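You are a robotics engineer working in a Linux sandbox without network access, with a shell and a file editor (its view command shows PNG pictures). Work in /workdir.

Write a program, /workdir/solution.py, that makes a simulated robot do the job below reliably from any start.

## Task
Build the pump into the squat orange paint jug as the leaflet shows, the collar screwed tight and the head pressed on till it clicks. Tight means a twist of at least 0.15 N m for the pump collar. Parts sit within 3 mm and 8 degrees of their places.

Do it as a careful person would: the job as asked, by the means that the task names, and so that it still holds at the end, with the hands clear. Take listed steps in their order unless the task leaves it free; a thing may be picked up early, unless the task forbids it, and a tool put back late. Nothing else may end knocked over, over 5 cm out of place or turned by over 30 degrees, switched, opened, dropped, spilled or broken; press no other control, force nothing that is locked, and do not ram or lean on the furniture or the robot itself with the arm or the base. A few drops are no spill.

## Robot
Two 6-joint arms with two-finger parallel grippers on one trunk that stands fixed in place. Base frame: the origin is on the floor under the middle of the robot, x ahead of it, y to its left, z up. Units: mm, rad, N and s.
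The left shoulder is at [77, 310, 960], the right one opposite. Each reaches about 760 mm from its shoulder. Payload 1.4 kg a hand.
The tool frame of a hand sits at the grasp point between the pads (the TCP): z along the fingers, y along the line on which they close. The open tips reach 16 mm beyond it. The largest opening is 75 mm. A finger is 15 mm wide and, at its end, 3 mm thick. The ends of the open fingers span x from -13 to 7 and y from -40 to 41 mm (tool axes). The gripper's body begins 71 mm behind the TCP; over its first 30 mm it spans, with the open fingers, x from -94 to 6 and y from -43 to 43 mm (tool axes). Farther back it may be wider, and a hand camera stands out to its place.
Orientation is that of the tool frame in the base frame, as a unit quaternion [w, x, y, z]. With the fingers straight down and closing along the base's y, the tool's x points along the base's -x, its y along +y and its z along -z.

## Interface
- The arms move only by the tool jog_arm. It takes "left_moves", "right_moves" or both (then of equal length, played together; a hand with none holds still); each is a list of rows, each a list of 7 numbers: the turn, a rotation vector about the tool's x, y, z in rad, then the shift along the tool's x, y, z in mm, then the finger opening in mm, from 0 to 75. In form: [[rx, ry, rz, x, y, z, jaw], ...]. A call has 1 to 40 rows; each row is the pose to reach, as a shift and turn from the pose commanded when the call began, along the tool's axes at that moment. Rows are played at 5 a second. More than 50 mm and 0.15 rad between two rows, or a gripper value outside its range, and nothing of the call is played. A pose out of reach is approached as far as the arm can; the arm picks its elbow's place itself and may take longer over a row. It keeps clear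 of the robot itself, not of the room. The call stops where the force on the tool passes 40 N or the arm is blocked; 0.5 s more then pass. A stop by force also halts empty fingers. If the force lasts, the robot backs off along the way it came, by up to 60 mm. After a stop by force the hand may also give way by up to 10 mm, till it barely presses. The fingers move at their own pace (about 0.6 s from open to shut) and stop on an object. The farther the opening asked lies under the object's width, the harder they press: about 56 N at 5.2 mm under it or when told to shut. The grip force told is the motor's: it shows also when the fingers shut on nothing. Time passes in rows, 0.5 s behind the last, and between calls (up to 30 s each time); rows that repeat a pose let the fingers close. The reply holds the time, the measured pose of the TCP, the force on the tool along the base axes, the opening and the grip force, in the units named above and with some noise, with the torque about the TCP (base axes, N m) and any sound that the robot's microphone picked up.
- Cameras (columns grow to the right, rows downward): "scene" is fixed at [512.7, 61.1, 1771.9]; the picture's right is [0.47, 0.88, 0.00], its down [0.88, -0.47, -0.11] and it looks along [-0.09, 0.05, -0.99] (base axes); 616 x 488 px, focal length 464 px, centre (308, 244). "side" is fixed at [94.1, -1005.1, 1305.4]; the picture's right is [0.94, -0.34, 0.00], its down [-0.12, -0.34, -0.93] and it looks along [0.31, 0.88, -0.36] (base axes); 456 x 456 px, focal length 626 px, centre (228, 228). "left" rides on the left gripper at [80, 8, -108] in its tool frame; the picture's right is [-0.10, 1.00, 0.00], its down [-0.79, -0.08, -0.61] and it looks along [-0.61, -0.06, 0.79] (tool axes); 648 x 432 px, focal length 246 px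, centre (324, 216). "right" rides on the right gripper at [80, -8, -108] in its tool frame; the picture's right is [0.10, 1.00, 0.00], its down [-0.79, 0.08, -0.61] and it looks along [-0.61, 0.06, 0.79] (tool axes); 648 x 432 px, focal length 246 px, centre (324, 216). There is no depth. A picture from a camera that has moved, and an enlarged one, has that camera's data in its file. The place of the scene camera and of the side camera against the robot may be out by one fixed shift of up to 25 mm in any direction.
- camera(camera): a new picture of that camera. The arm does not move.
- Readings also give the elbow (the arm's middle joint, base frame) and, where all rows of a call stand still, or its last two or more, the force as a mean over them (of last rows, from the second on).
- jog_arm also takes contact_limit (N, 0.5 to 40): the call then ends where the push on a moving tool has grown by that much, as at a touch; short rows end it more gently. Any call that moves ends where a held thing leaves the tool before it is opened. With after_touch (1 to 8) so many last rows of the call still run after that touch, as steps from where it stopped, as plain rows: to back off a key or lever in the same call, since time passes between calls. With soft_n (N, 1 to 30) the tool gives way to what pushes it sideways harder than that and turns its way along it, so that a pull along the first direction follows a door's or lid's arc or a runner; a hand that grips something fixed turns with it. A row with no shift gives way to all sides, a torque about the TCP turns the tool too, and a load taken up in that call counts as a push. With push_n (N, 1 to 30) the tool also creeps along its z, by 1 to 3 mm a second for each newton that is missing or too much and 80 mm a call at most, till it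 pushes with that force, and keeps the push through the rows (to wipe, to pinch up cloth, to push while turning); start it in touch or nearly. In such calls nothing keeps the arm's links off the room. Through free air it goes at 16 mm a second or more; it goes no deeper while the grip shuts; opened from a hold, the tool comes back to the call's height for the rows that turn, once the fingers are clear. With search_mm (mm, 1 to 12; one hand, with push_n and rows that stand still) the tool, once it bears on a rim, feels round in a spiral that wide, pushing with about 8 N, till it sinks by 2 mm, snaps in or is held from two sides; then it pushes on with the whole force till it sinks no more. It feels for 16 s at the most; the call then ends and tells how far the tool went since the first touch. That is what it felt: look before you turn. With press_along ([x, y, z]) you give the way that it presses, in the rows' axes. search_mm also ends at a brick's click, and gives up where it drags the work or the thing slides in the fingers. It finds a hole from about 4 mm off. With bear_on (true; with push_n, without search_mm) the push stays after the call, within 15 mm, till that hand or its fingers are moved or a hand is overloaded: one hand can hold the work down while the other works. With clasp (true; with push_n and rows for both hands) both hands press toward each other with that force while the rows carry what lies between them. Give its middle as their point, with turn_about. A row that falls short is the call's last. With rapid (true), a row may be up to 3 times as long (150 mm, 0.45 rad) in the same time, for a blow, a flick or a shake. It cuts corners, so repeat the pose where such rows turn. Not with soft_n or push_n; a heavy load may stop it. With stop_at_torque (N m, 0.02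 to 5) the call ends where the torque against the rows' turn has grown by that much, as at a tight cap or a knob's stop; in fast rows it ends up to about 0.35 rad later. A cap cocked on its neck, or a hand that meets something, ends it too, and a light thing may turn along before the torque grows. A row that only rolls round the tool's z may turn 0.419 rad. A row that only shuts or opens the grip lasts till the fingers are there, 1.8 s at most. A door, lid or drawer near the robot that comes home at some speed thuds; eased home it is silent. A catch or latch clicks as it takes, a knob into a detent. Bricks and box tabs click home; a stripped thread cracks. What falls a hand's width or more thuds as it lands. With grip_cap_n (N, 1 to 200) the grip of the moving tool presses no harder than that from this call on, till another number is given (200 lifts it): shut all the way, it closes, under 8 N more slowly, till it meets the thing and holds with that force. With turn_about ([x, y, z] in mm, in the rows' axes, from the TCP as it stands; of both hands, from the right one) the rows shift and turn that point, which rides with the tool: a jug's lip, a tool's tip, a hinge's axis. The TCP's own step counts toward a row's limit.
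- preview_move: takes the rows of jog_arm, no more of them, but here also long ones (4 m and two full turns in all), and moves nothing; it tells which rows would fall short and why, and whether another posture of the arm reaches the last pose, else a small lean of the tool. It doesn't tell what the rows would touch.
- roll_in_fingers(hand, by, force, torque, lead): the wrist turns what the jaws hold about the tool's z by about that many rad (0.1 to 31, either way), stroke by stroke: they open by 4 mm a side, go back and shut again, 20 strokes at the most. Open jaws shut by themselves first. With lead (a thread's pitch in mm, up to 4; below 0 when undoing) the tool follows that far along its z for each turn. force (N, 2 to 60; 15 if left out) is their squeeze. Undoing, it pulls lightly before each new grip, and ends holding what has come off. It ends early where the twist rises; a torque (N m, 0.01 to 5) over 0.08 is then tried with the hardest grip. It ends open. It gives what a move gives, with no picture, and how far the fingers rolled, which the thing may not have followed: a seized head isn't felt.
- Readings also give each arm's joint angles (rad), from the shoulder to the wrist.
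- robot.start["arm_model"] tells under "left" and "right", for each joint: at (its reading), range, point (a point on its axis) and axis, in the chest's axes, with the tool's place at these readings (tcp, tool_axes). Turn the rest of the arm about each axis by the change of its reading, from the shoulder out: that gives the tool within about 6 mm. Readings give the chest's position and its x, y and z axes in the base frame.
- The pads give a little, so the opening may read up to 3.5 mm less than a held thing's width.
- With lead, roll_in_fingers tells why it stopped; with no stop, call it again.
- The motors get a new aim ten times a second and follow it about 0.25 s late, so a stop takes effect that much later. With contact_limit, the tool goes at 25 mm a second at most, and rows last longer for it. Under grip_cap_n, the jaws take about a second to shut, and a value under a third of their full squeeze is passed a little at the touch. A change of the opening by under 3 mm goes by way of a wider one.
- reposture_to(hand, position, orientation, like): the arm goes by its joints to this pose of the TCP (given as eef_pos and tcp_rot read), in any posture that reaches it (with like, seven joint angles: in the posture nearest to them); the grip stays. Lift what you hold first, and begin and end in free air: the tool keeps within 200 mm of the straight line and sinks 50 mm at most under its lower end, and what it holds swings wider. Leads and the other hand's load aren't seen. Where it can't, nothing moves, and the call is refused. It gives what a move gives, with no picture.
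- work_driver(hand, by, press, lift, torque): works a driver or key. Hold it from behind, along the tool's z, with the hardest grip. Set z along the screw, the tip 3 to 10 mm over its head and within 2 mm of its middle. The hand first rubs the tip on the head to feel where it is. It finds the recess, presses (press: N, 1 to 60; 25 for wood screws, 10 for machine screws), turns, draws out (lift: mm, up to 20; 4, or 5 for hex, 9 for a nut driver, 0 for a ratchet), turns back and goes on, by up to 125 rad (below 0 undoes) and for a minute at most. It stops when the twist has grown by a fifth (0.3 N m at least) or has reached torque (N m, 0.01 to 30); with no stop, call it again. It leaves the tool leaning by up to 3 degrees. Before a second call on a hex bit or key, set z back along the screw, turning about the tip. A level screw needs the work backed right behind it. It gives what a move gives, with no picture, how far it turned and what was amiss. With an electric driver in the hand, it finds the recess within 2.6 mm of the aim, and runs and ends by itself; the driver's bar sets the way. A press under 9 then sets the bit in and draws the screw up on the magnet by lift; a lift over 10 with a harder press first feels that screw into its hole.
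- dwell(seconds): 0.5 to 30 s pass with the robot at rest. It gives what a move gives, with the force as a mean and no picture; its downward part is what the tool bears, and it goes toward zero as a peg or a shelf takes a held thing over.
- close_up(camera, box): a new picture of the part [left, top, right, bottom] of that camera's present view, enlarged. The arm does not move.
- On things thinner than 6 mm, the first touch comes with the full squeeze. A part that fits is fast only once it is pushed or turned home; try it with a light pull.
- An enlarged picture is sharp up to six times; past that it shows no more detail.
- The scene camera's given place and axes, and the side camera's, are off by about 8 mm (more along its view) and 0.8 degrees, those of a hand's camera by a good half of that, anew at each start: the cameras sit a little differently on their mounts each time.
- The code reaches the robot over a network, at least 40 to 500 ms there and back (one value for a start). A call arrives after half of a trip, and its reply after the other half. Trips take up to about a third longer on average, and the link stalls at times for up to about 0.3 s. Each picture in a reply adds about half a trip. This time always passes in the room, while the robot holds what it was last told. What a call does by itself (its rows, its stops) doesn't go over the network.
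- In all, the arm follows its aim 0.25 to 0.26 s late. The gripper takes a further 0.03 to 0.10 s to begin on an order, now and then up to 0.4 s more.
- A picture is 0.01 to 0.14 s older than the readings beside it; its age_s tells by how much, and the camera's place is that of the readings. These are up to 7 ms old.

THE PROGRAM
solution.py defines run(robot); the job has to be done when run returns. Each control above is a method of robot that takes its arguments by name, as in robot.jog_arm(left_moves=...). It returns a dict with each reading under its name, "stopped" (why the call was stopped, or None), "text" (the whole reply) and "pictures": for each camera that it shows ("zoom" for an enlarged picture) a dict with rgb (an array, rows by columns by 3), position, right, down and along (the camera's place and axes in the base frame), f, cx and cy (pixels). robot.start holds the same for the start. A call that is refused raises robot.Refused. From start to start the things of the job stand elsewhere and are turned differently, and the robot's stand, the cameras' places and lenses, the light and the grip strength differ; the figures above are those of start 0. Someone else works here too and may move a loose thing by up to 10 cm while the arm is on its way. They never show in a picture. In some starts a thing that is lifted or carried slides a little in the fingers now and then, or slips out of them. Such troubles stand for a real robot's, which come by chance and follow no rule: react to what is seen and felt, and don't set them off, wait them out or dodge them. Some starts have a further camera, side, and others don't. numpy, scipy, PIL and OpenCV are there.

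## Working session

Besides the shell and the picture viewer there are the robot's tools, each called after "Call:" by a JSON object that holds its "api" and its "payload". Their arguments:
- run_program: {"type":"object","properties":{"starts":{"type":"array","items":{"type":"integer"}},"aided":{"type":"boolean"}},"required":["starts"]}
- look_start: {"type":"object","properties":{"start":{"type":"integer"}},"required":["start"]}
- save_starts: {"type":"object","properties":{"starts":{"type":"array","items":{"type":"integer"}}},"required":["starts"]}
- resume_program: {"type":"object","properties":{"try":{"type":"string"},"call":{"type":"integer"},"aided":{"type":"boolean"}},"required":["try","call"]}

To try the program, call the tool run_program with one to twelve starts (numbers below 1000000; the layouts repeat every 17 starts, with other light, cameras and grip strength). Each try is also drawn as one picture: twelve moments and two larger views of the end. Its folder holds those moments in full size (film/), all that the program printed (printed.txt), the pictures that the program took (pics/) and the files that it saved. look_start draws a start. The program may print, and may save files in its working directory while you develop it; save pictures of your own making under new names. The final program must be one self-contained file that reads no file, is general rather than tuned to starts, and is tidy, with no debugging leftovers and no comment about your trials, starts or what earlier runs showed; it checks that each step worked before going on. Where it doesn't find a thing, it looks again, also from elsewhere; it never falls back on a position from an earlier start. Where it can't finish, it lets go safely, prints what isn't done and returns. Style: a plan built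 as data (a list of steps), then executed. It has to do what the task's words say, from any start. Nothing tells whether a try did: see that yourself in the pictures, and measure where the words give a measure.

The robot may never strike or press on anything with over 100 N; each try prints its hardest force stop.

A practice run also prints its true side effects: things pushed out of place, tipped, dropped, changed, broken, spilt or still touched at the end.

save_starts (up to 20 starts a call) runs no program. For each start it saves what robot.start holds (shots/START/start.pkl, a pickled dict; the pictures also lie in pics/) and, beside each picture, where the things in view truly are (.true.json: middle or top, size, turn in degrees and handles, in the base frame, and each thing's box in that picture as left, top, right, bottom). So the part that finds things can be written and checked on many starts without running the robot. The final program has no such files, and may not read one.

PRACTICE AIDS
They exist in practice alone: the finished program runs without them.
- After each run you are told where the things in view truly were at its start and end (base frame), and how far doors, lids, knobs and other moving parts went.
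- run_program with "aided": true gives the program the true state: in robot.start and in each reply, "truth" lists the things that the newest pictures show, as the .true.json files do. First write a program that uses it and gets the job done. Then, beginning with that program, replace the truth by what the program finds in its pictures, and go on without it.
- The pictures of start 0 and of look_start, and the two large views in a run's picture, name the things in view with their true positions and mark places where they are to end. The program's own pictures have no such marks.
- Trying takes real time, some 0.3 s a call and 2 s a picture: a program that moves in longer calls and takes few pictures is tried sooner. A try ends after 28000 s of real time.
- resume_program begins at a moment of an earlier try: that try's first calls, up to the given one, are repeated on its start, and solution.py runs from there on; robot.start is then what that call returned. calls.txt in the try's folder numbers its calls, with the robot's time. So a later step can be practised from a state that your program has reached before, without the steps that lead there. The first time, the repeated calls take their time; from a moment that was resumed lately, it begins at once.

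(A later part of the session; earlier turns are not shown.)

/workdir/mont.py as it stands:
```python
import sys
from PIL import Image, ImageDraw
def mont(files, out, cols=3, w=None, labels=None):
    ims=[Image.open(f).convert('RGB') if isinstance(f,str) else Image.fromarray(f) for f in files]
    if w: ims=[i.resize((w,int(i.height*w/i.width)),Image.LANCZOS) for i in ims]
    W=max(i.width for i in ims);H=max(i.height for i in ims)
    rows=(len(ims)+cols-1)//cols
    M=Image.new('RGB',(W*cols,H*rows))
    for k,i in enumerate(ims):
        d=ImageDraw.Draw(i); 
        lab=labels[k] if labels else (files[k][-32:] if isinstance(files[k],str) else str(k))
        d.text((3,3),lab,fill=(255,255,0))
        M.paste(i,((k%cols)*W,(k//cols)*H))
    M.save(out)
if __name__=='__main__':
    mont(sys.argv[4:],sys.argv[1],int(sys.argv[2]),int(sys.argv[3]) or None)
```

Call:
{"api": "run_program", "payload": {"starts": [5000,5001,5002,5003,5004,5005,5006,5007,5008,5009,5010,5011]}}

```text
start 5000: the program ran to its end; ended at 792 s after 369 calls; force stops 0; side effects: none; picture: runs/053_start5000/film.png
truly, at the start (base frame, mm): squat paint jug middle [601.0, -59.0, 807.0], turned -59.0 degrees; pump barrel middle [483.0, 197.0, 820.0], turned -71.0 degrees; valve ball middle [456.0, 108.0, 761.0], turned -161.0 degrees; pump spring middle [508.0, 126.0, 769.0], turned -161.0 degrees; pump piston middle [431.0, 179.0, 787.0], turned -161.0 degrees; dose ring middle [445.0, -314.0, 746.0], turned 158.0 degrees; pump collar middle [460.0, -72.0, 756.0], turned -90.0 degrees; pump head middle [505.0, -240.0, 776.0], turned -6.0 degrees; drying board middle [471.0, 156.0, 787.0], turned -71.0 degrees; peg block middle [506.0, -234.0, 758.0],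 turned -96.0 degrees
truly, at the end (base frame, mm): squat paint jug middle [599.0, -55.0, 807.0], turned -71.0 degrees; pump barrel middle [599.0, -55.0, 820.0], turned -94.0 degrees; valve ball middle [599.0, -55.0, 821.0], turned 175.0 degrees; pump spring middle [599.0, -55.0, 848.0], turned 166.0 degrees; pump piston middle [599.0, -55.0, 900.0], turned 133.0 degrees; dose ring middle [599.0, -56.0, 900.0], turned 177.0 degrees; pump collar middle [599.0, -55.0, 877.0], turned 56.0 degrees; pump head middle [573.0, -63.0, 936.0], turned -73.0 degrees; peg block middle [505.0, -234.0, 758.0], turned -96.0 degrees; drying board middle [469.0, 155.0, 787.0], turned -69.0 degrees
The pump is built into the jug.

start 5001: the program ran to its end; ended at 774 s after 376 calls; force stops 0; side effects: none; picture: runs/053_start5001/film.png
truly, at the start (base frame, mm): squat paint jug middle [601.0, -25.0, 807.0], turned -86.0 degrees; pump barrel middle [474.0, 198.0, 820.0], turned -105.0 degrees; valve ball middle [401.0, 139.0, 761.0], turned 165.0 degrees; pump spring middle [455.0, 125.0, 769.0], turned 165.0 degrees; pump piston middle [421.0, 212.0, 787.0], turned 165.0 degrees; dose ring middle [479.0, -302.0, 746.0], turned -172.0 degrees; pump collar middle [488.0, -181.0, 756.0], turned -82.0 degrees; pump head middle [609.0, -184.0, 776.0], turned 18.0 degrees; drying board middle [441.0, 170.0, 787.0], turned -105.0 degrees
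truly, at the end (base frame, mm): squat paint jug middle [600.0, -16.0, 807.0], turned -103.0 degrees; pump barrel middle [601.0, -15.0, 820.0], turned -159.0 degrees; valve ball middle [601.0, -15.0, 821.0], turned 120.0 degrees; pump spring middle [601.0, -16.0, 848.0], turned 128.0 degrees; pump piston middle [601.0, -16.0, 900.0], turned 21.0 degrees; dose ring middle [601.0, -16.0, 900.0], turned -143.0 degrees; pump collar middle [600.0, -16.0, 877.0], turned 77.0 degrees; pump head middle [575.0, -9.0, 936.0], turned -104.0 degrees; drying board middle [439.0, 171.0, 787.0], turned -104.0 degrees
The pump is built into the jug.

start 5002: the program ran to its end; ended at 1018 s after 487 calls; force stops 1, the hardest at 40 N; side effects: pump jug on the floor; pump barrel on the floor; pump collar on the floor; pump ring on the floor; pump head is still touched; picture: runs/053_start5002/film.png
truly, at the start (base frame, mm): squat paint jug middle [595.0, -62.0, 807.0], turned -150.0 degrees; pump barrel middle [581.0, 141.0, 820.0], turned -127.0 degrees; valve ball middle [492.0, 114.0, 761.0], turned 143.0 degrees; pump spring middle [536.0, 81.0, 769.0], turned 143.0 degrees; pump piston middle [538.0, 174.0, 787.0], turned 143.0 degrees; dose ring middle [301.0, -88.0, 746.0], turned 142.0 degrees; pump collar middle [372.0, -30.0, 756.0], turned -159.0 degrees; pump head middle [405.0, -137.0, 776.0], turned -28.0 degrees; peg block middle [408.0, -131.0, 758.0], turned -118.0 degrees; drying board middle [540.0, 128.0, 787.0], turned -127.0 degrees
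truly, at the end (base frame, mm): squat paint jug middle [-141.0, -850.0, 51.0], turned -168.0 degrees; pump barrel middle [-132.0, -884.0, 50.0], turned -174.0 degrees; valve ball middle [-131.0, -890.0, 49.0], turned 107.0 degrees; pump spring middle [-130.0, -911.0, 48.0], turned 3.0 degrees; pump piston middle [-125.0, -963.0, 47.0], turned 0.0 degrees; dose ring middle [1475.0, 1247.0, 6.0], turned 155.0 degrees; pump collar middle [-128.0, -919.0, 49.0], turned -178.0 degrees; pump head middle [285.0, -422.0, 983.0], turned -40.0 degrees; peg block middle [407.0, -131.0, 758.0], turned -117.0 degrees; drying board middle [539.0, 128.0, 787.0], turned -127.0 degrees
Stopped because it has lost the jug. Not done: press the head on till it clicks; turn the spout over the label; take the hands clear.

start 5003: the program ran to its end; ended at 677 s after 361 calls; force stops 0; side effects: none; picture: runs/053_start5003/film.png
truly, at the start (base frame, mm): squat paint jug middle [555.0, -93.0, 807.0], turned -116.0 degrees; pump barrel middle [507.0, 103.0, 820.0], turned -93.0 degrees; valve ball middle [448.0, 32.0, 761.0], turned 177.0 degrees; pump spring middle [503.0, 29.0, 769.0], turned 177.0 degrees; pump piston middle [452.0, 107.0, 787.0], turned 177.0 degrees; dose ring middle [427.0, -298.0, 746.0], turned -175.0 degrees; pump collar middle [437.0, -189.0, 756.0], turned -74.0 degrees; pump head middle [570.0, -241.0, 776.0], turned -18.0 degrees
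truly, at the end (base frame, mm): squat paint jug middle [551.0, -93.0, 807.0], turned -131.0 degrees; pump barrel middle [551.0, -93.0, 820.0], turned -132.0 degrees; valve ball middle [551.0, -93.0, 821.0], turned 146.0 degrees; pump spring middle [551.0, -93.0, 848.0], turned 144.0 degrees; pump piston middle [551.0, -93.0, 900.0], turned 74.0 degrees; dose ring middle [551.0, -93.0, 900.0], turned -157.0 degrees; pump collar middle [551.0, -93.0, 877.0], turned 81.0 degrees; pump head middle [531.0, -75.0, 937.0], turned -132.0 degrees; peg block middle [571.0, -235.0, 758.0], turned -107.0 degrees; drying board middle [479.0, 70.0, 787.0], turned -93.0 degrees
The pump is built into the jug.

start 5004: the program ran to its end; ended at 663 s after 348 calls; force stops 0; side effects: none; picture: runs/053_start5004/film.png
truly, at the start (base frame, mm): squat paint jug middle [599.0, -41.0, 807.0], turned -85.0 degrees; pump barrel middle [482.0, 173.0, 820.0], turned -93.0 degrees; valve ball middle [423.0, 101.0, 761.0], turned 177.0 degrees; pump spring middle [478.0, 98.0, 769.0], turned 177.0 degrees; pump piston middle [427.0, 176.0, 787.0], turned 177.0 degrees; dose ring middle [394.0, -185.0, 746.0], turned -156.0 degrees; pump collar middle [465.0, -59.0, 756.0], turned -100.0 degrees; pump head middle [577.0, -188.0, 776.0], turned -2.0 degrees; drying board middle [455.0, 140.0, 787.0], turned -93.0 degrees
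truly, at the end (base frame, mm): squat paint jug middle [598.0, -37.0, 807.0], turned -95.0 degrees; pump barrel middle [598.0, -38.0, 820.0], turned -120.0 degrees; valve ball middle [598.0, -38.0, 821.0], turned 150.0 degrees; pump spring middle [598.0, -39.0, 848.0], turned 161.0 degrees; pump piston middle [598.0, -38.0, 900.0], turned 150.0 degrees; dose ring middle [598.0, -38.0, 900.0], turned -112.0 degrees; pump collar middle [598.0, -37.0, 877.0], turned 60.0 degrees; pump head middle [571.0, -35.0, 936.0], turned -96.0 degrees; drying board middle [455.0, 140.0, 787.0], turned -93.0 degrees; peg block middle [577.0, -182.0, 758.0], turned -91.0 degrees
The pump is built into the jug.

start 5005: the program ran to its end; ended at 621 s after 331 calls; force stops 0; side effects: none; picture: runs/053_start5005/film.png
truly, at the start (base frame, mm): squat paint jug middle [556.0, -30.0, 807.0], turned -69.0 degrees; pump barrel middle [541.0, 193.0, 820.0], turned -74.0 degrees; valve ball middle [509.0, 106.0, 761.0], turned -164.0 degrees; pump spring middle [562.0, 121.0, 769.0], turned -164.0 degrees; pump piston middle [489.0, 178.0, 787.0], turned -164.0 degrees; dose ring middle [455.0, -281.0, 746.0], turned -176.0 degrees; pump collar middle [476.0, -218.0, 756.0], turned -109.0 degrees; pump head middle [570.0, -271.0, 776.0], turned 5.0 degrees; drying board middle [527.0, 153.0, 787.0], turned -74.0 degrees; peg block middle [569.0, -264.0, 758.0], turned -85.0 degrees
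truly, at the end (base frame, mm): squat paint jug middle [555.0, -28.0, 807.0], turned -78.0 degrees; pump barrel middle [556.0, -27.0, 820.0], turned -100.0 degrees; valve ball middle [556.0, -27.0, 821.0], turned 162.0 degrees; pump spring middle [555.0, -27.0, 848.0], turned 140.0 degrees; pump piston middle [556.0, -27.0, 900.0], turned 151.0 degrees; dose ring middle [555.0, -28.0, 900.0], turned -145.0 degrees; pump collar middle [555.0, -28.0, 877.0], turned 71.0 degrees; pump head middle [529.0, -32.0, 936.0], turned -80.0 degrees; peg block middle [569.0, -264.0, 758.0], turned -85.0 degrees; drying board middle [526.0, 153.0, 787.0], turned -73.0 degrees
The pump is built into the jug.

start 5006: the program ran to its end; ended at 691 s after 359 calls; force stops 0; side effects: none; picture: runs/053_start5006/film.png
truly, at the start (base frame, mm): squat paint jug middle [538.0, -79.0, 807.0], turned -73.0 degrees; pump barrel middle [578.0, 125.0, 820.0], turned -114.0 degrees; valve ball middle [497.0, 80.0, 761.0], turned 156.0 degrees; pump spring middle [547.0, 57.0, 769.0], turned 156.0 degrees; pump piston middle [528.0, 148.0, 787.0], turned 156.0 degrees; dose ring middle [389.0, -267.0, 746.0], turned 167.0 degrees; pump collar middle [405.0, -188.0, 756.0], turned -80.0 degrees; pump head middle [521.0, -277.0, 776.0], turned 6.0 degrees; peg block middle [521.0, -270.0, 758.0], turned -84.0 degrees
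truly, at the end (base frame, mm): squat paint jug middle [535.0, -78.0, 807.0], turned -83.0 degrees; pump barrel middle [535.0, -79.0, 820.0], turned -156.0 degrees; valve ball middle [535.0, -79.0, 821.0], turned -125.0 degrees; pump spring middle [535.0, -79.0, 848.0], turned 145.0 degrees; pump piston middle [535.0, -78.0, 900.0], turned 98.0 degrees; dose ring middle [535.0, -78.0, 900.0], turned 127.0 degrees; pump collar middle [535.0, -78.0, 877.0], turned -13.0 degrees; pump head middle [508.0, -81.0, 937.0], turned -85.0 degrees; peg block middle [519.0, -270.0, 758.0], turned -83.0 degrees; drying board middle [539.0, 105.0, 787.0], turned -113.0 degrees
The pump is built into the jug.

start 5007: the program ran to its end; ended at 735 s after 362 calls; force stops 0; side effects: none; picture: runs/053_start5007/film.png
truly, at the start (base frame, mm): squat paint jug middle [555.0, -52.0, 807.0], turned -105.0 degrees; pump barrel middle [532.0, 157.0, 820.0], turned -111.0 degrees; valve ball middle [454.0, 106.0, 761.0], turned 159.0 degrees; pump spring middle [506.0, 87.0, 769.0], turned 159.0 degrees; pump piston middle [481.0, 176.0, 787.0], turned 159.0 degrees; dose ring middle [440.0, -313.0, 746.0], turned 143.0 degrees; pump collar middle [432.0, -140.0, 756.0], turned -95.0 degrees; pump head middle [580.0, -219.0, 776.0], turned -15.0 degrees; drying board middle [497.0, 133.0, 787.0], turned -111.0 degrees
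truly, at the end (base frame, mm): squat paint jug middle [554.0, -49.0, 807.0], turned -115.0 degrees; pump barrel middle [555.0, -48.0, 820.0], turned -131.0 degrees; valve ball middle [555.0, -48.0, 821.0], turned 136.0 degrees; pump spring middle [555.0, -48.0, 848.0], turned 134.0 degrees; pump piston middle [554.0, -48.0, 900.0], turned 75.0 degrees; dose ring middle [554.0, -48.0, 900.0], turned 174.0 degrees; pump collar middle [554.0, -49.0, 877.0], turned 75.0 degrees; pump head middle [530.0, -36.0, 936.0], turned -117.0 degrees; drying board middle [494.0, 134.0, 787.0], turned -109.0 degrees; peg block middle [582.0, -212.0, 758.0], turned -106.0 degrees
The pump is built into the jug.

start 5008: the program ran to its end; ended at 669 s after 356 calls; force stops 0; side effects: none; picture: runs/053_start5008/film.png
truly, at the start (base frame, mm): squat paint jug middle [530.0, -43.0, 807.0], turned -74.0 degrees; pump barrel middle [557.0, 209.0, 820.0], turned -86.0 degrees; valve ball middle [507.0, 131.0, 761.0], turned -176.0 degrees; pump spring middle [562.0, 135.0, 769.0], turned -176.0 degrees; pump piston middle [502.0, 205.0, 787.0], turned -176.0 degrees; dose ring middle [475.0, -275.0, 746.0], turned 158.0 degrees; pump collar middle [410.0, -108.0, 756.0], turned -101.0 degrees; pump head middle [555.0, -235.0, 776.0], turned -17.0 degrees; drying board middle [534.0, 173.0, 787.0], turned -86.0 degrees; peg block middle [556.0, -229.0, 758.0], turned -107.0 degrees
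truly, at the end (base frame, mm): squat paint jug middle [547.0, 18.0, 807.0], turned -82.0 degrees; pump barrel middle [548.0, 18.0, 820.0], turned -119.0 degrees; valve ball middle [548.0, 18.0, 821.0], turned 172.0 degrees; pump spring middle [547.0, 18.0, 848.0], turned 143.0 degrees; pump piston middle [548.0, 17.0, 900.0], turned 131.0 degrees; dose ring middle [548.0, 17.0, 900.0], turned -172.0 degrees; pump collar middle [547.0, 18.0, 877.0], turned 60.0 degrees; pump head middle [521.0, 14.0, 937.0], turned -83.0 degrees; peg block middle [556.0, -229.0, 758.0], turned -106.0 degrees; drying board middle [534.0, 173.0, 787.0], turned -86.0 degrees
The pump is built into the jug.

start 5009: the program ran to its end; ended at 729 s after 398 calls; force stops 0; side effects: none; picture: runs/053_start5009/film.png
truly, at the start (base frame, mm): squat paint jug middle [555.0, -72.0, 807.0], turned -98.0 degrees; pump barrel middle [520.0, 140.0, 820.0], turned -73.0 degrees; valve ball middle [489.0, 53.0, 761.0], turned -163.0 degrees; pump spring middle [541.0, 68.0, 769.0], turned -163.0 degrees; pump piston middle [467.0, 124.0, 787.0], turned -163.0 degrees; dose ring middle [393.0, -197.0, 746.0], turned -145.0 degrees; pump collar middle [414.0, -104.0, 756.0], turned -53.0 degrees; pump head middle [519.0, -212.0, 776.0], turned -25.0 degrees; peg block middle [522.0, -206.0, 758.0], turned -115.0 degrees; drying board middle [506.0, 99.0, 787.0], turned -73.0 degrees
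truly, at the end (base frame, mm): squat paint jug middle [553.0, -74.0, 807.0], turned -108.0 degrees; pump barrel middle [553.0, -74.0, 820.0], turned -111.0 degrees; valve ball middle [553.0, -74.0, 821.0], turned 79.0 degrees; pump spring middle [553.0, -74.0, 848.0], turned 173.0 degrees; pump piston middle [553.0, -74.0, 900.0], turned 118.0 degrees; dose ring middle [553.0, -74.0, 900.0], turned -165.0 degrees; pump collar middle [553.0, -74.0, 877.0], turned -7.0 degrees; pump head middle [527.0, -65.0, 936.0], turned -110.0 degrees; peg block middle [522.0, -206.0, 758.0], turned -115.0 degrees; drying board middle [505.0, 99.0, 787.0], turned -73.0 degrees
The pump is built into the jug.

start 5010: the program ran to its end; ended at 692 s after 381 calls; force stops 0; side effects: none; picture: runs/053_start5010/film.png
truly, at the start (base frame, mm): squat paint jug middle [567.0, -79.0, 807.0], turned -56.0 degrees; pump barrel middle [486.0, 187.0, 820.0], turned -85.0 degrees; valve ball middle [438.0, 107.0, 761.0], turned -175.0 degrees; pump spring middle [492.0, 112.0, 769.0], turned -175.0 degrees; pump piston middle [431.0, 182.0, 787.0], turned -175.0 degrees; dose ring middle [487.0, -311.0, 746.0], turned -147.0 degrees; pump collar middle [434.0, -174.0, 756.0], turned -127.0 degrees; pump head middle [573.0, -231.0, 776.0], turned 14.0 degrees; drying board middle [464.0, 150.0, 787.0], turned -85.0 degrees
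truly, at the end (base frame, mm): squat paint jug middle [562.0, -81.0, 807.0], turned -70.0 degrees; pump barrel middle [563.0, -82.0, 820.0], turned -115.0 degrees; valve ball middle [563.0, -82.0, 821.0], turned 26.0 degrees; pump spring middle [563.0, -82.0, 848.0], turned 145.0 degrees; pump piston middle [562.0, -82.0, 900.0], turned 126.0 degrees; dose ring middle [562.0, -82.0, 900.0], turned -125.0 degrees; pump collar middle [562.0, -81.0, 877.0], turned 28.0 degrees; pump head middle [537.0, -90.0, 937.0], turned -72.0 degrees; drying board middle [461.0, 148.0, 787.0], turned -84.0 degrees; peg block middle [571.0, -225.0, 758.0], turned -75.0 degrees
The pump is built into the jug.

start 5011: the program ran to its end; ended at 746 s after 388 calls; force stops 0; side effects: none; picture: runs/053_start5011/film.png
truly, at the start (base frame, mm): squat paint jug middle [575.0, -28.0, 807.0], turned -98.0 degrees; pump barrel middle [498.0, 205.0, 820.0], turned -68.0 degrees; valve ball middle [474.0, 115.0, 761.0], turned -158.0 degrees; pump spring middle [525.0, 135.0, 769.0], turned -158.0 degrees; pump piston middle [447.0, 184.0, 787.0], turned -158.0 degrees; dose ring middle [381.0, -277.0, 746.0], turned 177.0 degrees; pump collar middle [452.0, -71.0, 756.0], turned -125.0 degrees; pump head middle [526.0, -218.0, 776.0], turned -34.0 degrees; drying board middle [487.0, 163.0, 787.0], turned -68.0 degrees; peg block middle [530.0, -212.0, 758.0], turned -124.0 degrees
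truly, at the end (base frame, mm): squat paint jug middle [572.0, -27.0, 807.0], turned -111.0 degrees; pump barrel middle [572.0, -27.0, 820.0], turned -104.0 degrees; valve ball middle [572.0, -27.0, 821.0], turned 172.0 degrees; pump spring middle [571.0, -26.0, 848.0], turned 132.0 degrees; pump piston middle [572.0, -27.0, 900.0], turned 86.0 degrees; dose ring middle [572.0, -27.0, 900.0], turned -117.0 degrees; pump collar middle [572.0, -27.0, 877.0], turned 26.0 degrees; pump head middle [547.0, -17.0, 936.0], turned -113.0 degrees; drying board middle [486.0, 163.0, 787.0], turned -68.0 degrees; peg block middle [529.0, -213.0, 758.0], turned -124.0 degrees
The pump is built into the jug.
```

View /workdir/runs/053_start5002/film.png

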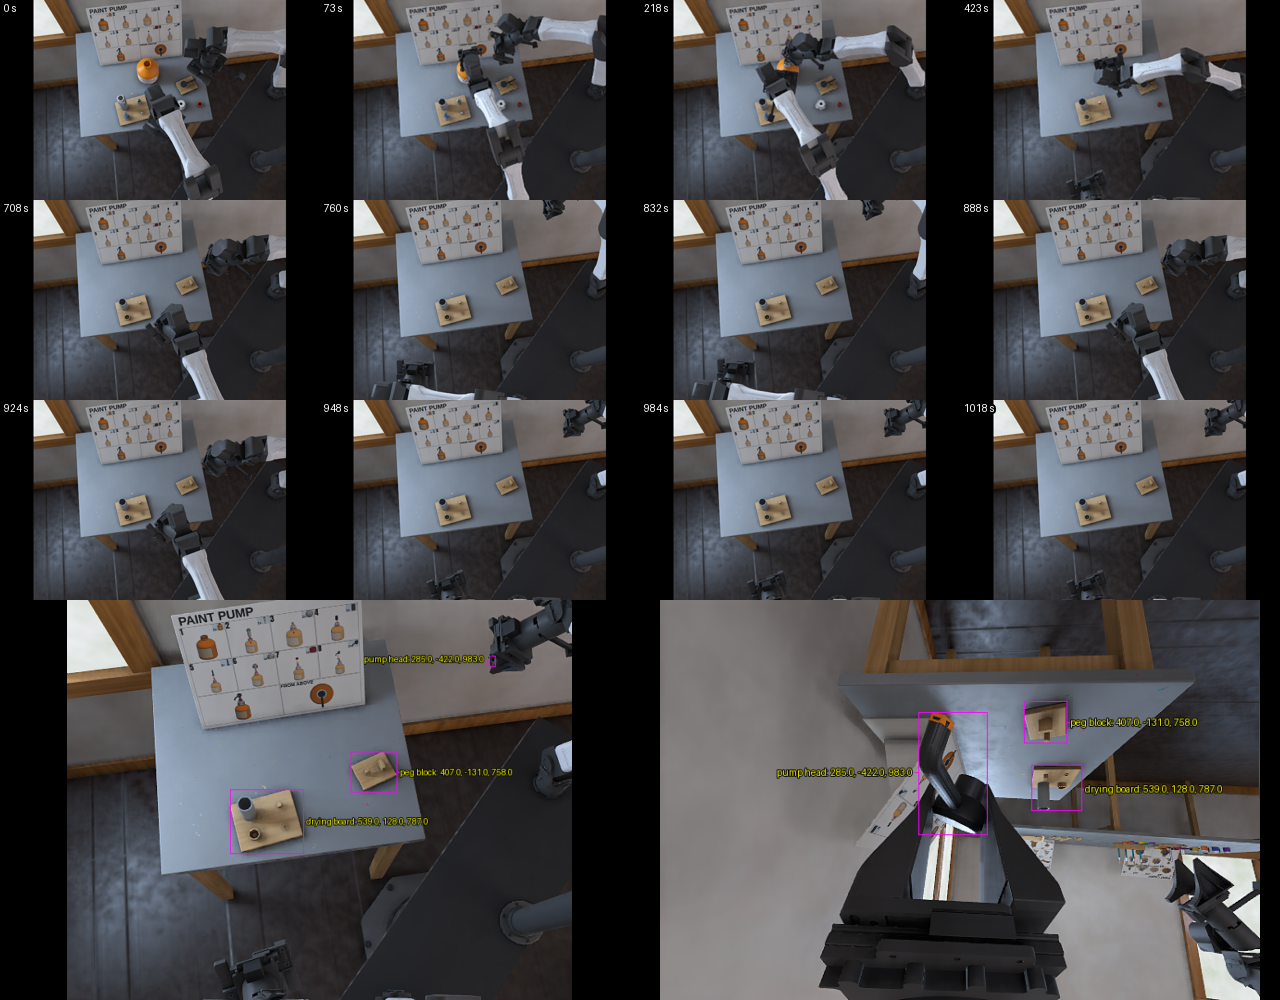

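```bash
cd /workdir; ls runs/053_start5002; ls runs/053_start5002/film; ls runs/053_start5002/pics | wc -l; cat runs/053_start5002/calls.txt | cut -c1-220 | sed -n 255,400p
```

```text
calls.txt
film
film.png
pics
printed.txt
solution.py
00_0s.png
01_73s.png
02_218s.png
03_423s.png
04_708s.png
05_760s.png
06_832s.png
07_888s.png
08_924s.png
09_948s.png
10_984s.png
11_1018s.png
470
255 532.8 s jog_arm
256 533.2 s close_up
257 536.3 s jog_arm
258 536.6 s close_up
259 538.5 s jog_arm
260 540.7 s jog_arm
261 545.9 s jog_arm
262 546.2 s close_up
263 551.7 s jog_arm
264 552.0 s close_up
265 557.4 s jog_arm
266 557.7 s close_up
267 563.3 s jog_arm
268 563.6 s close_up
269 565.8 s jog_arm
270 567.2 s jog_arm
271 567.6 s close_up
272 571.3 s jog_arm
273 579.0 s jog_arm
274 579.2 s camera
275 582.4 s jog_arm
276 582.6 s close_up
277 585.1 s jog_arm
278 586.8 s jog_arm
279 587.0 s close_up
280 588.9 s jog_arm
281 591.1 s jog_arm
282 594.4 s jog_arm
283 594.7 s close_up
284 601.9 s jog_arm
285 602.3 s camera
286 608.7 s jog_arm
287 609.0 s camera
288 609.7 s close_up
289 612.4 s jog_arm
290 614.0 s jog_arm
291 615.6 s jog_arm
292 615.9 s close_up
293 616.5 s close_up
294 619.3 s jog_arm
295 621.7 s jog_arm
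296 624.1 s jog_arm
297 626.2 s jog_arm
298 627.6 s jog_arm
299 630.4 s jog_arm
300 630.7 s close_up
301 631.3 s close_up
302 638.3 s jog_arm
303 642.6 s jog_arm
304 642.9 s camera
305 646.2 s jog_arm
306 646.5 s close_up
307 649.1 s jog_arm
308 649.4 s close_up
309 651.5 s jog_arm
310 652.9 s jog_arm
311 656.1 s jog_arm
312 656.4 s close_up
313 663.1 s jog_arm
314 663.4 s camera
315 669.3 s jog_arm
316 669.6 s camera
317 670.2 s close_up
318 673.0 s jog_arm
319 674.6 s jog_arm
320 676.0 s jog_arm
321 681.7 s jog_arm
322 684.2 s jog_arm
323 684.5 s camera
324 687.7 s jog_arm
325 688.0 s camera
326 688.5 s camera
327 689.1 s camera
328 696.1 s jog_arm
329 696.5 s camera
330 697.0 s camera
331 697.6 s camera
332 703.0 s jog_arm
333 708.0 s jog_arm
334 708.3 s camera
335 708.9 s camera
336 709.6 s camera
337 715.8 s jog_arm
338 721.6 s jog_arm
339 721.9 s camera
340 722.4 s camera
341 723.2 s camera
342 723.9 s camera
343 724.4 s camera
344 725.0 s camera
345 728.7 s jog_arm
346 731.9 s jog_arm
347 732.3 s camera
348 732.8 s camera
349 733.4 s camera
350 738.8 s jog_arm
351 743.8 s jog_arm
352 744.1 s camera
353 744.7 s camera
354 745.3 s camera
355 751.5 s jog_arm
356 757.4 s jog_arm
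357 757.8 s camera
358 758.3 s camera
359 758.9 s camera
360 759.6 s camera
361 760.1 s camera
362 760.7 s camera
363 764.4 s jog_arm
364 767.8 s jog_arm
365 768.1 s camera
366 768.7 s camera
367 769.4 s camera
368 775.1 s jog_arm
369 780.2 s jog_arm
370 780.5 s camera
371 781.0 s camera
372 781.7 s camera
373 788.0 s jog_arm
374 793.8 s jog_arm
375 794.2 s camera
376 794.8 s camera
377 795.4 s camera
378 796.1 s camera
379 796.6 s camera
380 797.2 s camera
381 800.7 s jog_arm
382 804.1 s jog_arm
383 804.4 s camera
384 805.0 s camera
385 805.6 s camera
386 811.1 s jog_arm
387 816.1 s jog_arm
388 816.4 s camera
389 817.0 s camera
390 817.7 s camera
391 823.9 s jog_arm
392 829.8 s jog_arm
393 830.2 s camera
394 830.7 s camera
395 831.3 s camera
396 832.0 s camera
397 832.6 s camera
398 833.1 s camera
399 836.8 s jog_arm
400 840.1 s jog_arm
```

```bash
cd /workdir; cat stub.py; cat replay.py; ls; ls src
```

```text
import sys; sys.path.insert(0,'/workdir')
from dev import *
def run(robot):
    J=Dev(robot); go(J)
from dev import *
from mont import mont
import glob
class Dummy:
    Refused=Exception
    def __init__(s,n): s.start=pickle.load(open('/workdir/shots/%d/start.pkl'%(n%17),'rb'))
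_J=None
def load(path,after=False):
    global _J
    d=pickle.load(open(path,'rb'))
    if _J is None: _J=Job(Dummy(0))
    J=_J; fr=J.belief.frames; st,cov=d['after' if after else 'copy']
    J.belief.restore(([(T,None if p is None else fr[p],sh,r or (T,np.array([.6,.6,.2,.5,.5,0]),None)) for (T,p,sh),r in zip(st,d.get('rests',[None]*len(st)))],cov))
    for a in J.arms:
        a.held=next((t for t in J.things.values() if t.parent is a.tool),None)
    cam=next(f for f in fr if f.name==d['cam'])
    v=View(cam,dict(rgb=cv2.imdecode(d['jpg'],1),f=d['f'],cx=d['centre'][0]+.5,cy=d['centre'][1]+.5))
    return J,v,d
def rep_str(rep): return ' '.join('%s:%d/%.2f'%(k.name.replace(' finger','F'),n,sh) for k,(n,sh) in rep.items() if n>5)
def section(v,frame,rr,z0,z1,k=10):
    W=frame.world(); e=apply(inv(W),v.camera.point()); side=unit(np.cross(UP,e))
    R,Z=np.meshgrid(np.arange(-rr,rr,1/k),np.arange(z1,z0,-1/k)); P=apply(W,R[...,None]*side+Z[...,None]*UP)
    px=v.project(P)[0].astype(np.float32); im=np.clip(cv2.remap(v.rgb,px[...,0],px[...,1],cv2.INTER_CUBIC)*1.2,0,255).astype(np.uint8)
    for z in range(int(np.ceil(z0)),int(z1)+1):
        y=int(round((z1-z)*k)); cv2.line(im,(0,y),(14 if z%5==0 else 5,y),(255,0,0),1)
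        if z%10==0: cv2.putText(im,str(z),(16,y+4),0,.4,(255,0,0))
    for s in frame.solids:
        if isinstance(s,Lathe) and np.allclose(s.T,np.eye(4)):
            for r,z in s.rz:
                for sg in(1,-1): cv2.circle(im,(int(round((rr+sg*r)*k)),int(round((z1-z)*k))),2,(0,255,0),-1)
    return im
__pycache__
build.py
calib.py
cams.pkl
core.py
dev.py
dev2.py
dry.py
dv.py
ed.py
ends.py
exp_parts.py
grips.py
kerr_2.pkl
kin.py
mont.py
p.pkl
p2.pkl
pf.pkl
pics
pump.py
pump_031.py
pump_032.py
pump_034.py
pump_036.py
pump_043.py
pump_047.py
pump_051.py
refit.py
replay.py
runs
scan.py
shapes0.py
shots
slides.py
solution.py
src
src_old1
src_old2
src_old3
src_old4
src_old5
src_old6
start0
stub.py
summ.py
t1.py
t10.py
t11.py
t12.py
t13.py
t14.py
t15.py
t16.py
t17.py
t18.py
t19.py
t2.py
t20.py
t21.py
t22.py
t23.py
t24.py
t25.py
t26.py
t27.py
t28.py
t29.py
t3.py
t30.py
t31.py
t32.py
t33.py
t34.py
t35.py
t36.py
t37.py
t38.py
t39.py
t4.py
t40.py
t41.py
t42.py
t43.py
t44.py
t5.py
t6.py
t7.py
t8.py
t9.py
v
a_geom.py
b_parts.py
c_sight.py
d_arm.py
e_shop.py
f_find.py
g_job.py
```

```bash
cd /workdir && ls runs/053_start5002/pics | grep png | sed -n 100,150p | tr '\n' ' '; echo; awk '$4!="jog_arm"{n++; if ($1>270 && $1<332) print n, $0}' runs/053_start5002/calls.txt; cat mont.py; cat dev.py
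```

```text
294_zoom.png 297_right.png 299_zoom.png 301_zoom.png 305_zoom.png 307_zoom.png 310_zoom.png 312_zoom.png 315_zoom.png 318_right.png 320_zoom.png 324_zoom.png 328_zoom.png 330_right.png 332_left.png 333_zoom.png 337_zoom.png 338_zoom.png 346_zoom.png 347_zoom.png 350_right.png 352_zoom.png 354_zoom.png 359_zoom.png 361_right.png 363_left.png 364_zoom.png 370_right.png 373_scene.png 374_left.png 375_right.png 377_scene.png 378_left.png 379_right.png 382_scene.png 383_left.png 384_right.png 387_scene.png 388_left.png 389_right.png 390_scene.png 391_left.png 392_right.png 395_scene.png 396_left.png 397_right.png 400_scene.png 401_left.png 402_right.png 405_scene.png 406_left.png 
104 271 567.6 s close_up
105 274 579.2 s camera
106 276 582.6 s close_up
107 279 587.0 s close_up
108 283 594.7 s close_up
109 285 602.3 s camera
110 287 609.0 s camera
111 288 609.7 s close_up
112 292 615.9 s close_up
113 293 616.5 s close_up
114 300 630.7 s close_up
115 301 631.3 s close_up
116 304 642.9 s camera
117 306 646.5 s close_up
118 308 649.4 s close_up
119 312 656.4 s close_up
120 314 663.4 s camera
121 316 669.6 s camera
122 317 670.2 s close_up
123 323 684.5 s camera
124 325 688.0 s camera
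125 326 688.5 s camera
126 327 689.1 s camera
127 329 696.5 s camera
128 330 697.0 s camera
129 331 697.6 s camera
import sys
from PIL import Image, ImageDraw
def mont(files, out, cols=3, w=None, labels=None):
    ims=[Image.open(f).convert('RGB') if isinstance(f,str) else Image.fromarray(f) for f in files]
    if w: ims=[i.resize((w,int(i.height*w/i.width)),Image.LANCZOS) for i in ims]
    W=max(i.width for i in ims);H=max(i.height for i in ims)
    rows=(len(ims)+cols-1)//cols
    M=Image.new('RGB',(W*cols,H*rows))
    for k,i in enumerate(ims):
        d=ImageDraw.Draw(i); 
        lab=labels[k] if labels else (files[k][-32:] if isinstance(files[k],str) else str(k))
        d.text((3,3),lab,fill=(255,255,0))
        M.paste(i,((k%cols)*W,(k//cols)*H))
    M.save(out)
if __name__=='__main__':
    mont(sys.argv[4:],sys.argv[1],int(sys.argv[2]),int(sys.argv[3]) or None)
# development wrapper: logging, overlays, truth
import sys,pickle,time,os,traceback
sys.path.insert(0,'/workdir')
import pump
from pump import *
from PIL import Image
np.set_printoptions(precision=1,suppress=True,linewidth=170)
def tilt_of(T): return np.arccos(np.clip(T[2,2],-1,1))
_take=Arm.take
def take(s,reply): _take(s,reply); s.force=np.array(reply[s.side+'_contact_force'])
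Arm.take=take
LOG=None
def log(*a):
    global LOG
    if LOG is None: LOG=open('dev.log','w')
    print(*a,file=LOG,flush=True)
def say(*a): log(*a); print(*a)
def overlay(B,view,frames):
    im=np.clip(view.rgb*1.2,0,255).astype(np.uint8).copy()
    s=B.match(view,frames,1.0)
    if s is not None:
        _,met=B.weigh(s,np.zeros(len(s['owner'])),1.0)
        for (u,v),m in zip(s['pixels'],met):
            cv2.circle(im,(int(round(u)),int(round(v))),1,(0,255,0) if m>.4 else (255,0,255),-1)
    return im
def short(n): return n.split()[-1]
class Spy:
    def __init__(s,r): s.r=r; s.start=r.start; s.Refused=r.Refused; s.n=0; s.truth={}; s.note(r.start); s.t=0
    def note(s,rep):
        for t in rep.get('truth') or []: s.truth[short(t['name'])]=t
    def __getattr__(s,k):
        f=getattr(s.r,k)
        def g(**kw):
            rep=f(**kw); s.n+=1; s.note(rep); s.last=rep; s.t=rep.get('t',s.t)
            keys=('t:','left_','right_','chest','left joints','right joints')
            extra=[l for l in rep['text'].split('\n') if l and not l.startswith(keys)]
            if k not in('camera','close_up') and (extra or rep['stopped']): log('  #%d EVENT'%s.n,k,extra)
            return rep
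        return g
class Dev(Job):
    npic=0; verbose=False
    def __init__(s,robot): s.seen={}; super().__init__(Spy(robot))
    def drive(s,arm,postures,**o):
        goal=arm.forward(postures[-1]); p0=arm.tool.point(); r=super().drive(arm,postures,**o)
        log('  #%d drive'%s.robot.n,arm.side[0],len(postures),'asked',goal[:3,3]-p0,'err',arm.tool.point()-goal[:3,3],'F',arm.force,'w',arm.width,'q3 %.1f'%arm.q[2])
        return r
    def bear(s,arm,tools,pushes,*a,**o):
        goal=tools[-1]; p0=arm.tool.point(); r=super().bear(arm,tools,pushes,*a,**o)
        log('  #%d bear'%s.robot.n,arm.side[0],len(tools),'push %.0f'%np.max(pushes),'asked',goal[:3,3]-p0,'err',arm.tool.point()-goal[:3,3],'F',arm.force,'T10',arm.torque*10,'w',arm.width)
        return r
    def jaws(s,arm,opening,**o):
        super().jaws(arm,opening,**o); log('  #%d jaws'%s.robot.n,arm.side[0],opening,'->',arm.width,'F',arm.force,'grip',s.robot.last[arm.side+'_grip_force'])
    def slip(s,arm,step):
        q=arm.q; super().slip(arm,step)
        if s.verbose: log('     slip',step*1e3,'got',(arm.q-q)*1e3,'c,h',arm.friction.mean[:12]*1e3)
    def settle(s,arm,goal,level=1.0,height=2.0,point=PAD,**k):
        n=s.robot.n; m=apply(arm.tool.world(),point)-apply(goal,point); r=super().settle(arm,goal,level,height,point,**k)
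        log('  #%d settle'%s.robot.n,arm.side[0],r,'calls',s.robot.n-n,'from',m,'left',apply(arm.tool.world(),point)-apply(goal,point),'tol %.1f'%level,height); return r
    def pack(s):
        fr=s.belief.frames; c=s.belief.copy()
        return [(T,fr.index(p) if p else None,sh) for T,p,sh,_ in c[0]],c[1].astype(np.float64)
    def take_in(s,view):
        t=time.process_time(); before=[x.tool.world() for x in s.arms]; c=s.pack(); hb=[x.held.T if x.held else None for x in s.arms]
        rep=super().take_in(view); s.check_truth()
        frames=[f for f in s.belief.frames if f.present() and f.solids]
        name='p%03d'%s.npic; s.npic+=1
        Image.fromarray(overlay(s.belief,view,frames)).save(name+'.jpg',quality=85)
        ok,png=cv2.imencode('.jpg',view.rgb.astype(np.uint8),[cv2.IMWRITE_JPEG_QUALITY,97,cv2.IMWRITE_JPEG_SAMPLING_FACTOR,cv2.IMWRITE_JPEG_SAMPLING_FACTOR_444])
        pickle.dump(dict(rests=[f.rest for f in s.belief.frames],jpg=png,f=view.f,centre=view.centre,cam=view.camera.name,copy=c,after=s.pack(),truth=dict(s.robot.truth)),open(name+'.pkl','wb'))
        held=['held %s'%(twist_of(inv(pose(PAD))@x.held.T@inv(b)@pose(PAD))*[1,1,1,57,57,57]) for x,b in zip(s.arms,hb) if x.held]
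        log(name,'#%d'%s.robot.n,view.camera.name,'f%d'%view.f,'%.1fs'%(time.process_time()-t),'dtool',*[(x.tool.world()[:3,3]-b[:3,3]) for x,b in zip(s.arms,before) if x.side==view.camera.name],*held,' '.join('%s:%d/%.2f'%(k.name.replace(' finger','F'),n,sh) for k,(n,sh) in rep.items() if n>5))
        return rep
    def spot(s,thing,tones):
        r=super().spot(thing,tones); log('SPOT',thing.name,tones.view.camera.name,r,thing.point(),'yaw %.0f'%np.degrees(yaw_of(thing.world())),s.robot.truth.get(thing.name,{}).get('centre')); return r
    def find_label(s,arm):
        if s.other(arm).jaw==0: log('PULL Tz %.2f slip 0'%s.other(arm).torque[2])
        r=super().find_label(arm); log('LABEL %.1f'%np.degrees(r),'sd %.2f'%np.degrees(s.belief.cover[s.label.slot,s.label.slot][5,5]**.5),s.robot.truth.get('jug',{}).get('yaw')); return r
    def choose_grip(s,part):
        arm,grip=super().choose_grip(part); T=s.things[part.name].world()@grip
        log('GRIP',part.name,arm.side,'lean %.0f yaw %.0f'%(np.degrees(np.arccos(-grip[2,2])),np.degrees(np.arctan2(T[1,2],T[0,2])))); return arm,grip
    def choose_stroke(s,part,angle):
        arm,grip,a=super().choose_stroke(part,angle); T=s.things[part.name].world()@grip
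        log('STROKE',part.name,arm.side,'lean %.0f yaw %.0f asked %.0f gets %.0f'%(np.degrees(np.arccos(-grip[2,2])),np.degrees(np.arctan2(T[1,2],T[0,2])),np.degrees(angle),np.degrees(a))); return arm,grip,a
    def dip(s,arm,depth):
        if not arm.held: log('FREE DIP',depth); return super().dip(arm,depth)
        p=arm.held.point(); q=arm.q; z=s.height_in_jug(arm.held); super().dip(arm,depth)
        log('  #%d DIP'%s.robot.n,arm.held.name,'%.1f -%.1f -> %.1f'%(z,depth,s.height_in_jug(arm.held)),'moved',arm.held.point()-p,'dq',(arm.q-q)*1e3,'F',arm.force)
    def lift_off(s,arm,gate,h):
        log('CATCH',arm.held.name,gate.name,gate.own,'%.1f'%s.height_in_jug(arm.held)); super().lift_off(arm,gate,h)
    def line_up(s,part,arm,gate,spin):
        n=s.npic; super().line_up(part,arm,gate,spin); log('LINED',part.name,gate.own,'pics',s.npic-n,'off',(arm.held.point(gate.own)-s.mouth(gate)).round(2),'tilt %.1f'%np.degrees(tilt_of(arm.held.world())))
    def recover(s,e): say('TROUBLE call',s.robot.n,'pic',s.npic,repr(e)[:200]); super().recover(e)
    def check_truth(s):
        for k,t in s.robot.truth.items():
            c=np.array(t.get('centre',[0,0,0]),float); o=s.seen.get(k)
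            if o is not None and np.linalg.norm(c-o)>12 and not (k in s.things and s.things[k].parent in [a.tool for a in s.arms]): log('  TRUTH moved',k,o,'->',c,'tilt',t.get('tilt'))
            s.seen[k]=c
    def state(s,name):
        th=s.things[name]; M=inv(s.things['jug'].world())@th.world(); t=s.robot.truth.get(name,{})
        log('STATE',name,'world',th.point(),'in jug',M[:3,3],'tilt %.1f yaw %.0f'%(np.degrees(tilt_of(M)),np.degrees(yaw_of(th.world()))),'truth',t.get('centre'),t.get('tilt'),t.get('foot_top_z'),t.get('yaw'),'jug',s.robot.truth.get('jug',{}).get('centre'),s.robot.truth.get('jug',{}).get('yaw'))
    def save(s,tag):
        r=s.robot; s.robot=None; pickle.dump((s,r.n,r.start),open('state_%s.pkl'%tag,'wb')); s.robot=r; log('SAVED',tag,'at call',r.n)
    @staticmethod
    def load(path,robot):
        s,n,start=pickle.load(open('/workdir/runs/'+path,'rb')); s.robot=Spy(robot); s.robot.n=n; s.robot.start=start; s.robot.note(start); s.robot.note(robot.start); s.npic=0
        for f in s.things.values(): f.solids=list(SHAPES[f.name])
        if not hasattr(s,'missing'):
            s.missing=[]
            for f in s.belief.frames: f.rest=(f.T,np.array([.6,.6,.2,.5,.5,0]),None)
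            for n,p in PARTS.items():
                f=s.things[n]
                if f.parent is s.jug: f.rest=(upright(0,0,p.seat if n!='collar' else f.T[2,3],yaw_of(f.T)),f.rest[1],pose(UP*(NECK_TOP-p.seat)))
        return s
def go(J,first=0,last=99):
    t0=time.time()
    for k,(title,step,*args) in list(enumerate(PLAN))[first:last+1]:
        log('=====',k,title)
        e=J.attempt(step,*args)
        if e:
            say('GAVE UP at',title,repr(e))
            for arm in J.arms: J.attempt(Job.put_back,arm)
            say('withdrew',J.attempt(Job.withdraw)); return
        if args: J.state(args[0].name)
        J.save(str(k)); log('DONE',k,'call',J.robot.n,'t',J.robot.t,'real %.0f'%(time.time()-t0))
    say('finished: calls',J.robot.n,'t',J.robot.t,'real %.0f'%(time.time()-t0))
def _spout(s):
    b=np.degrees(yaw_of(s.things['head'].world())); r=Job.find_spout(s)
    say('SPOUT %.1f -> %.1f sd %.2f label %.1f'%(b,np.degrees(r),np.degrees(s.belief.turn_doubt(s.things['head'])),np.degrees(yaw_of(s.label.world()))),'off',(s.things['head'].point(14)-s.jug.point())[:2]); return r
Dev.find_spout=_spout
```

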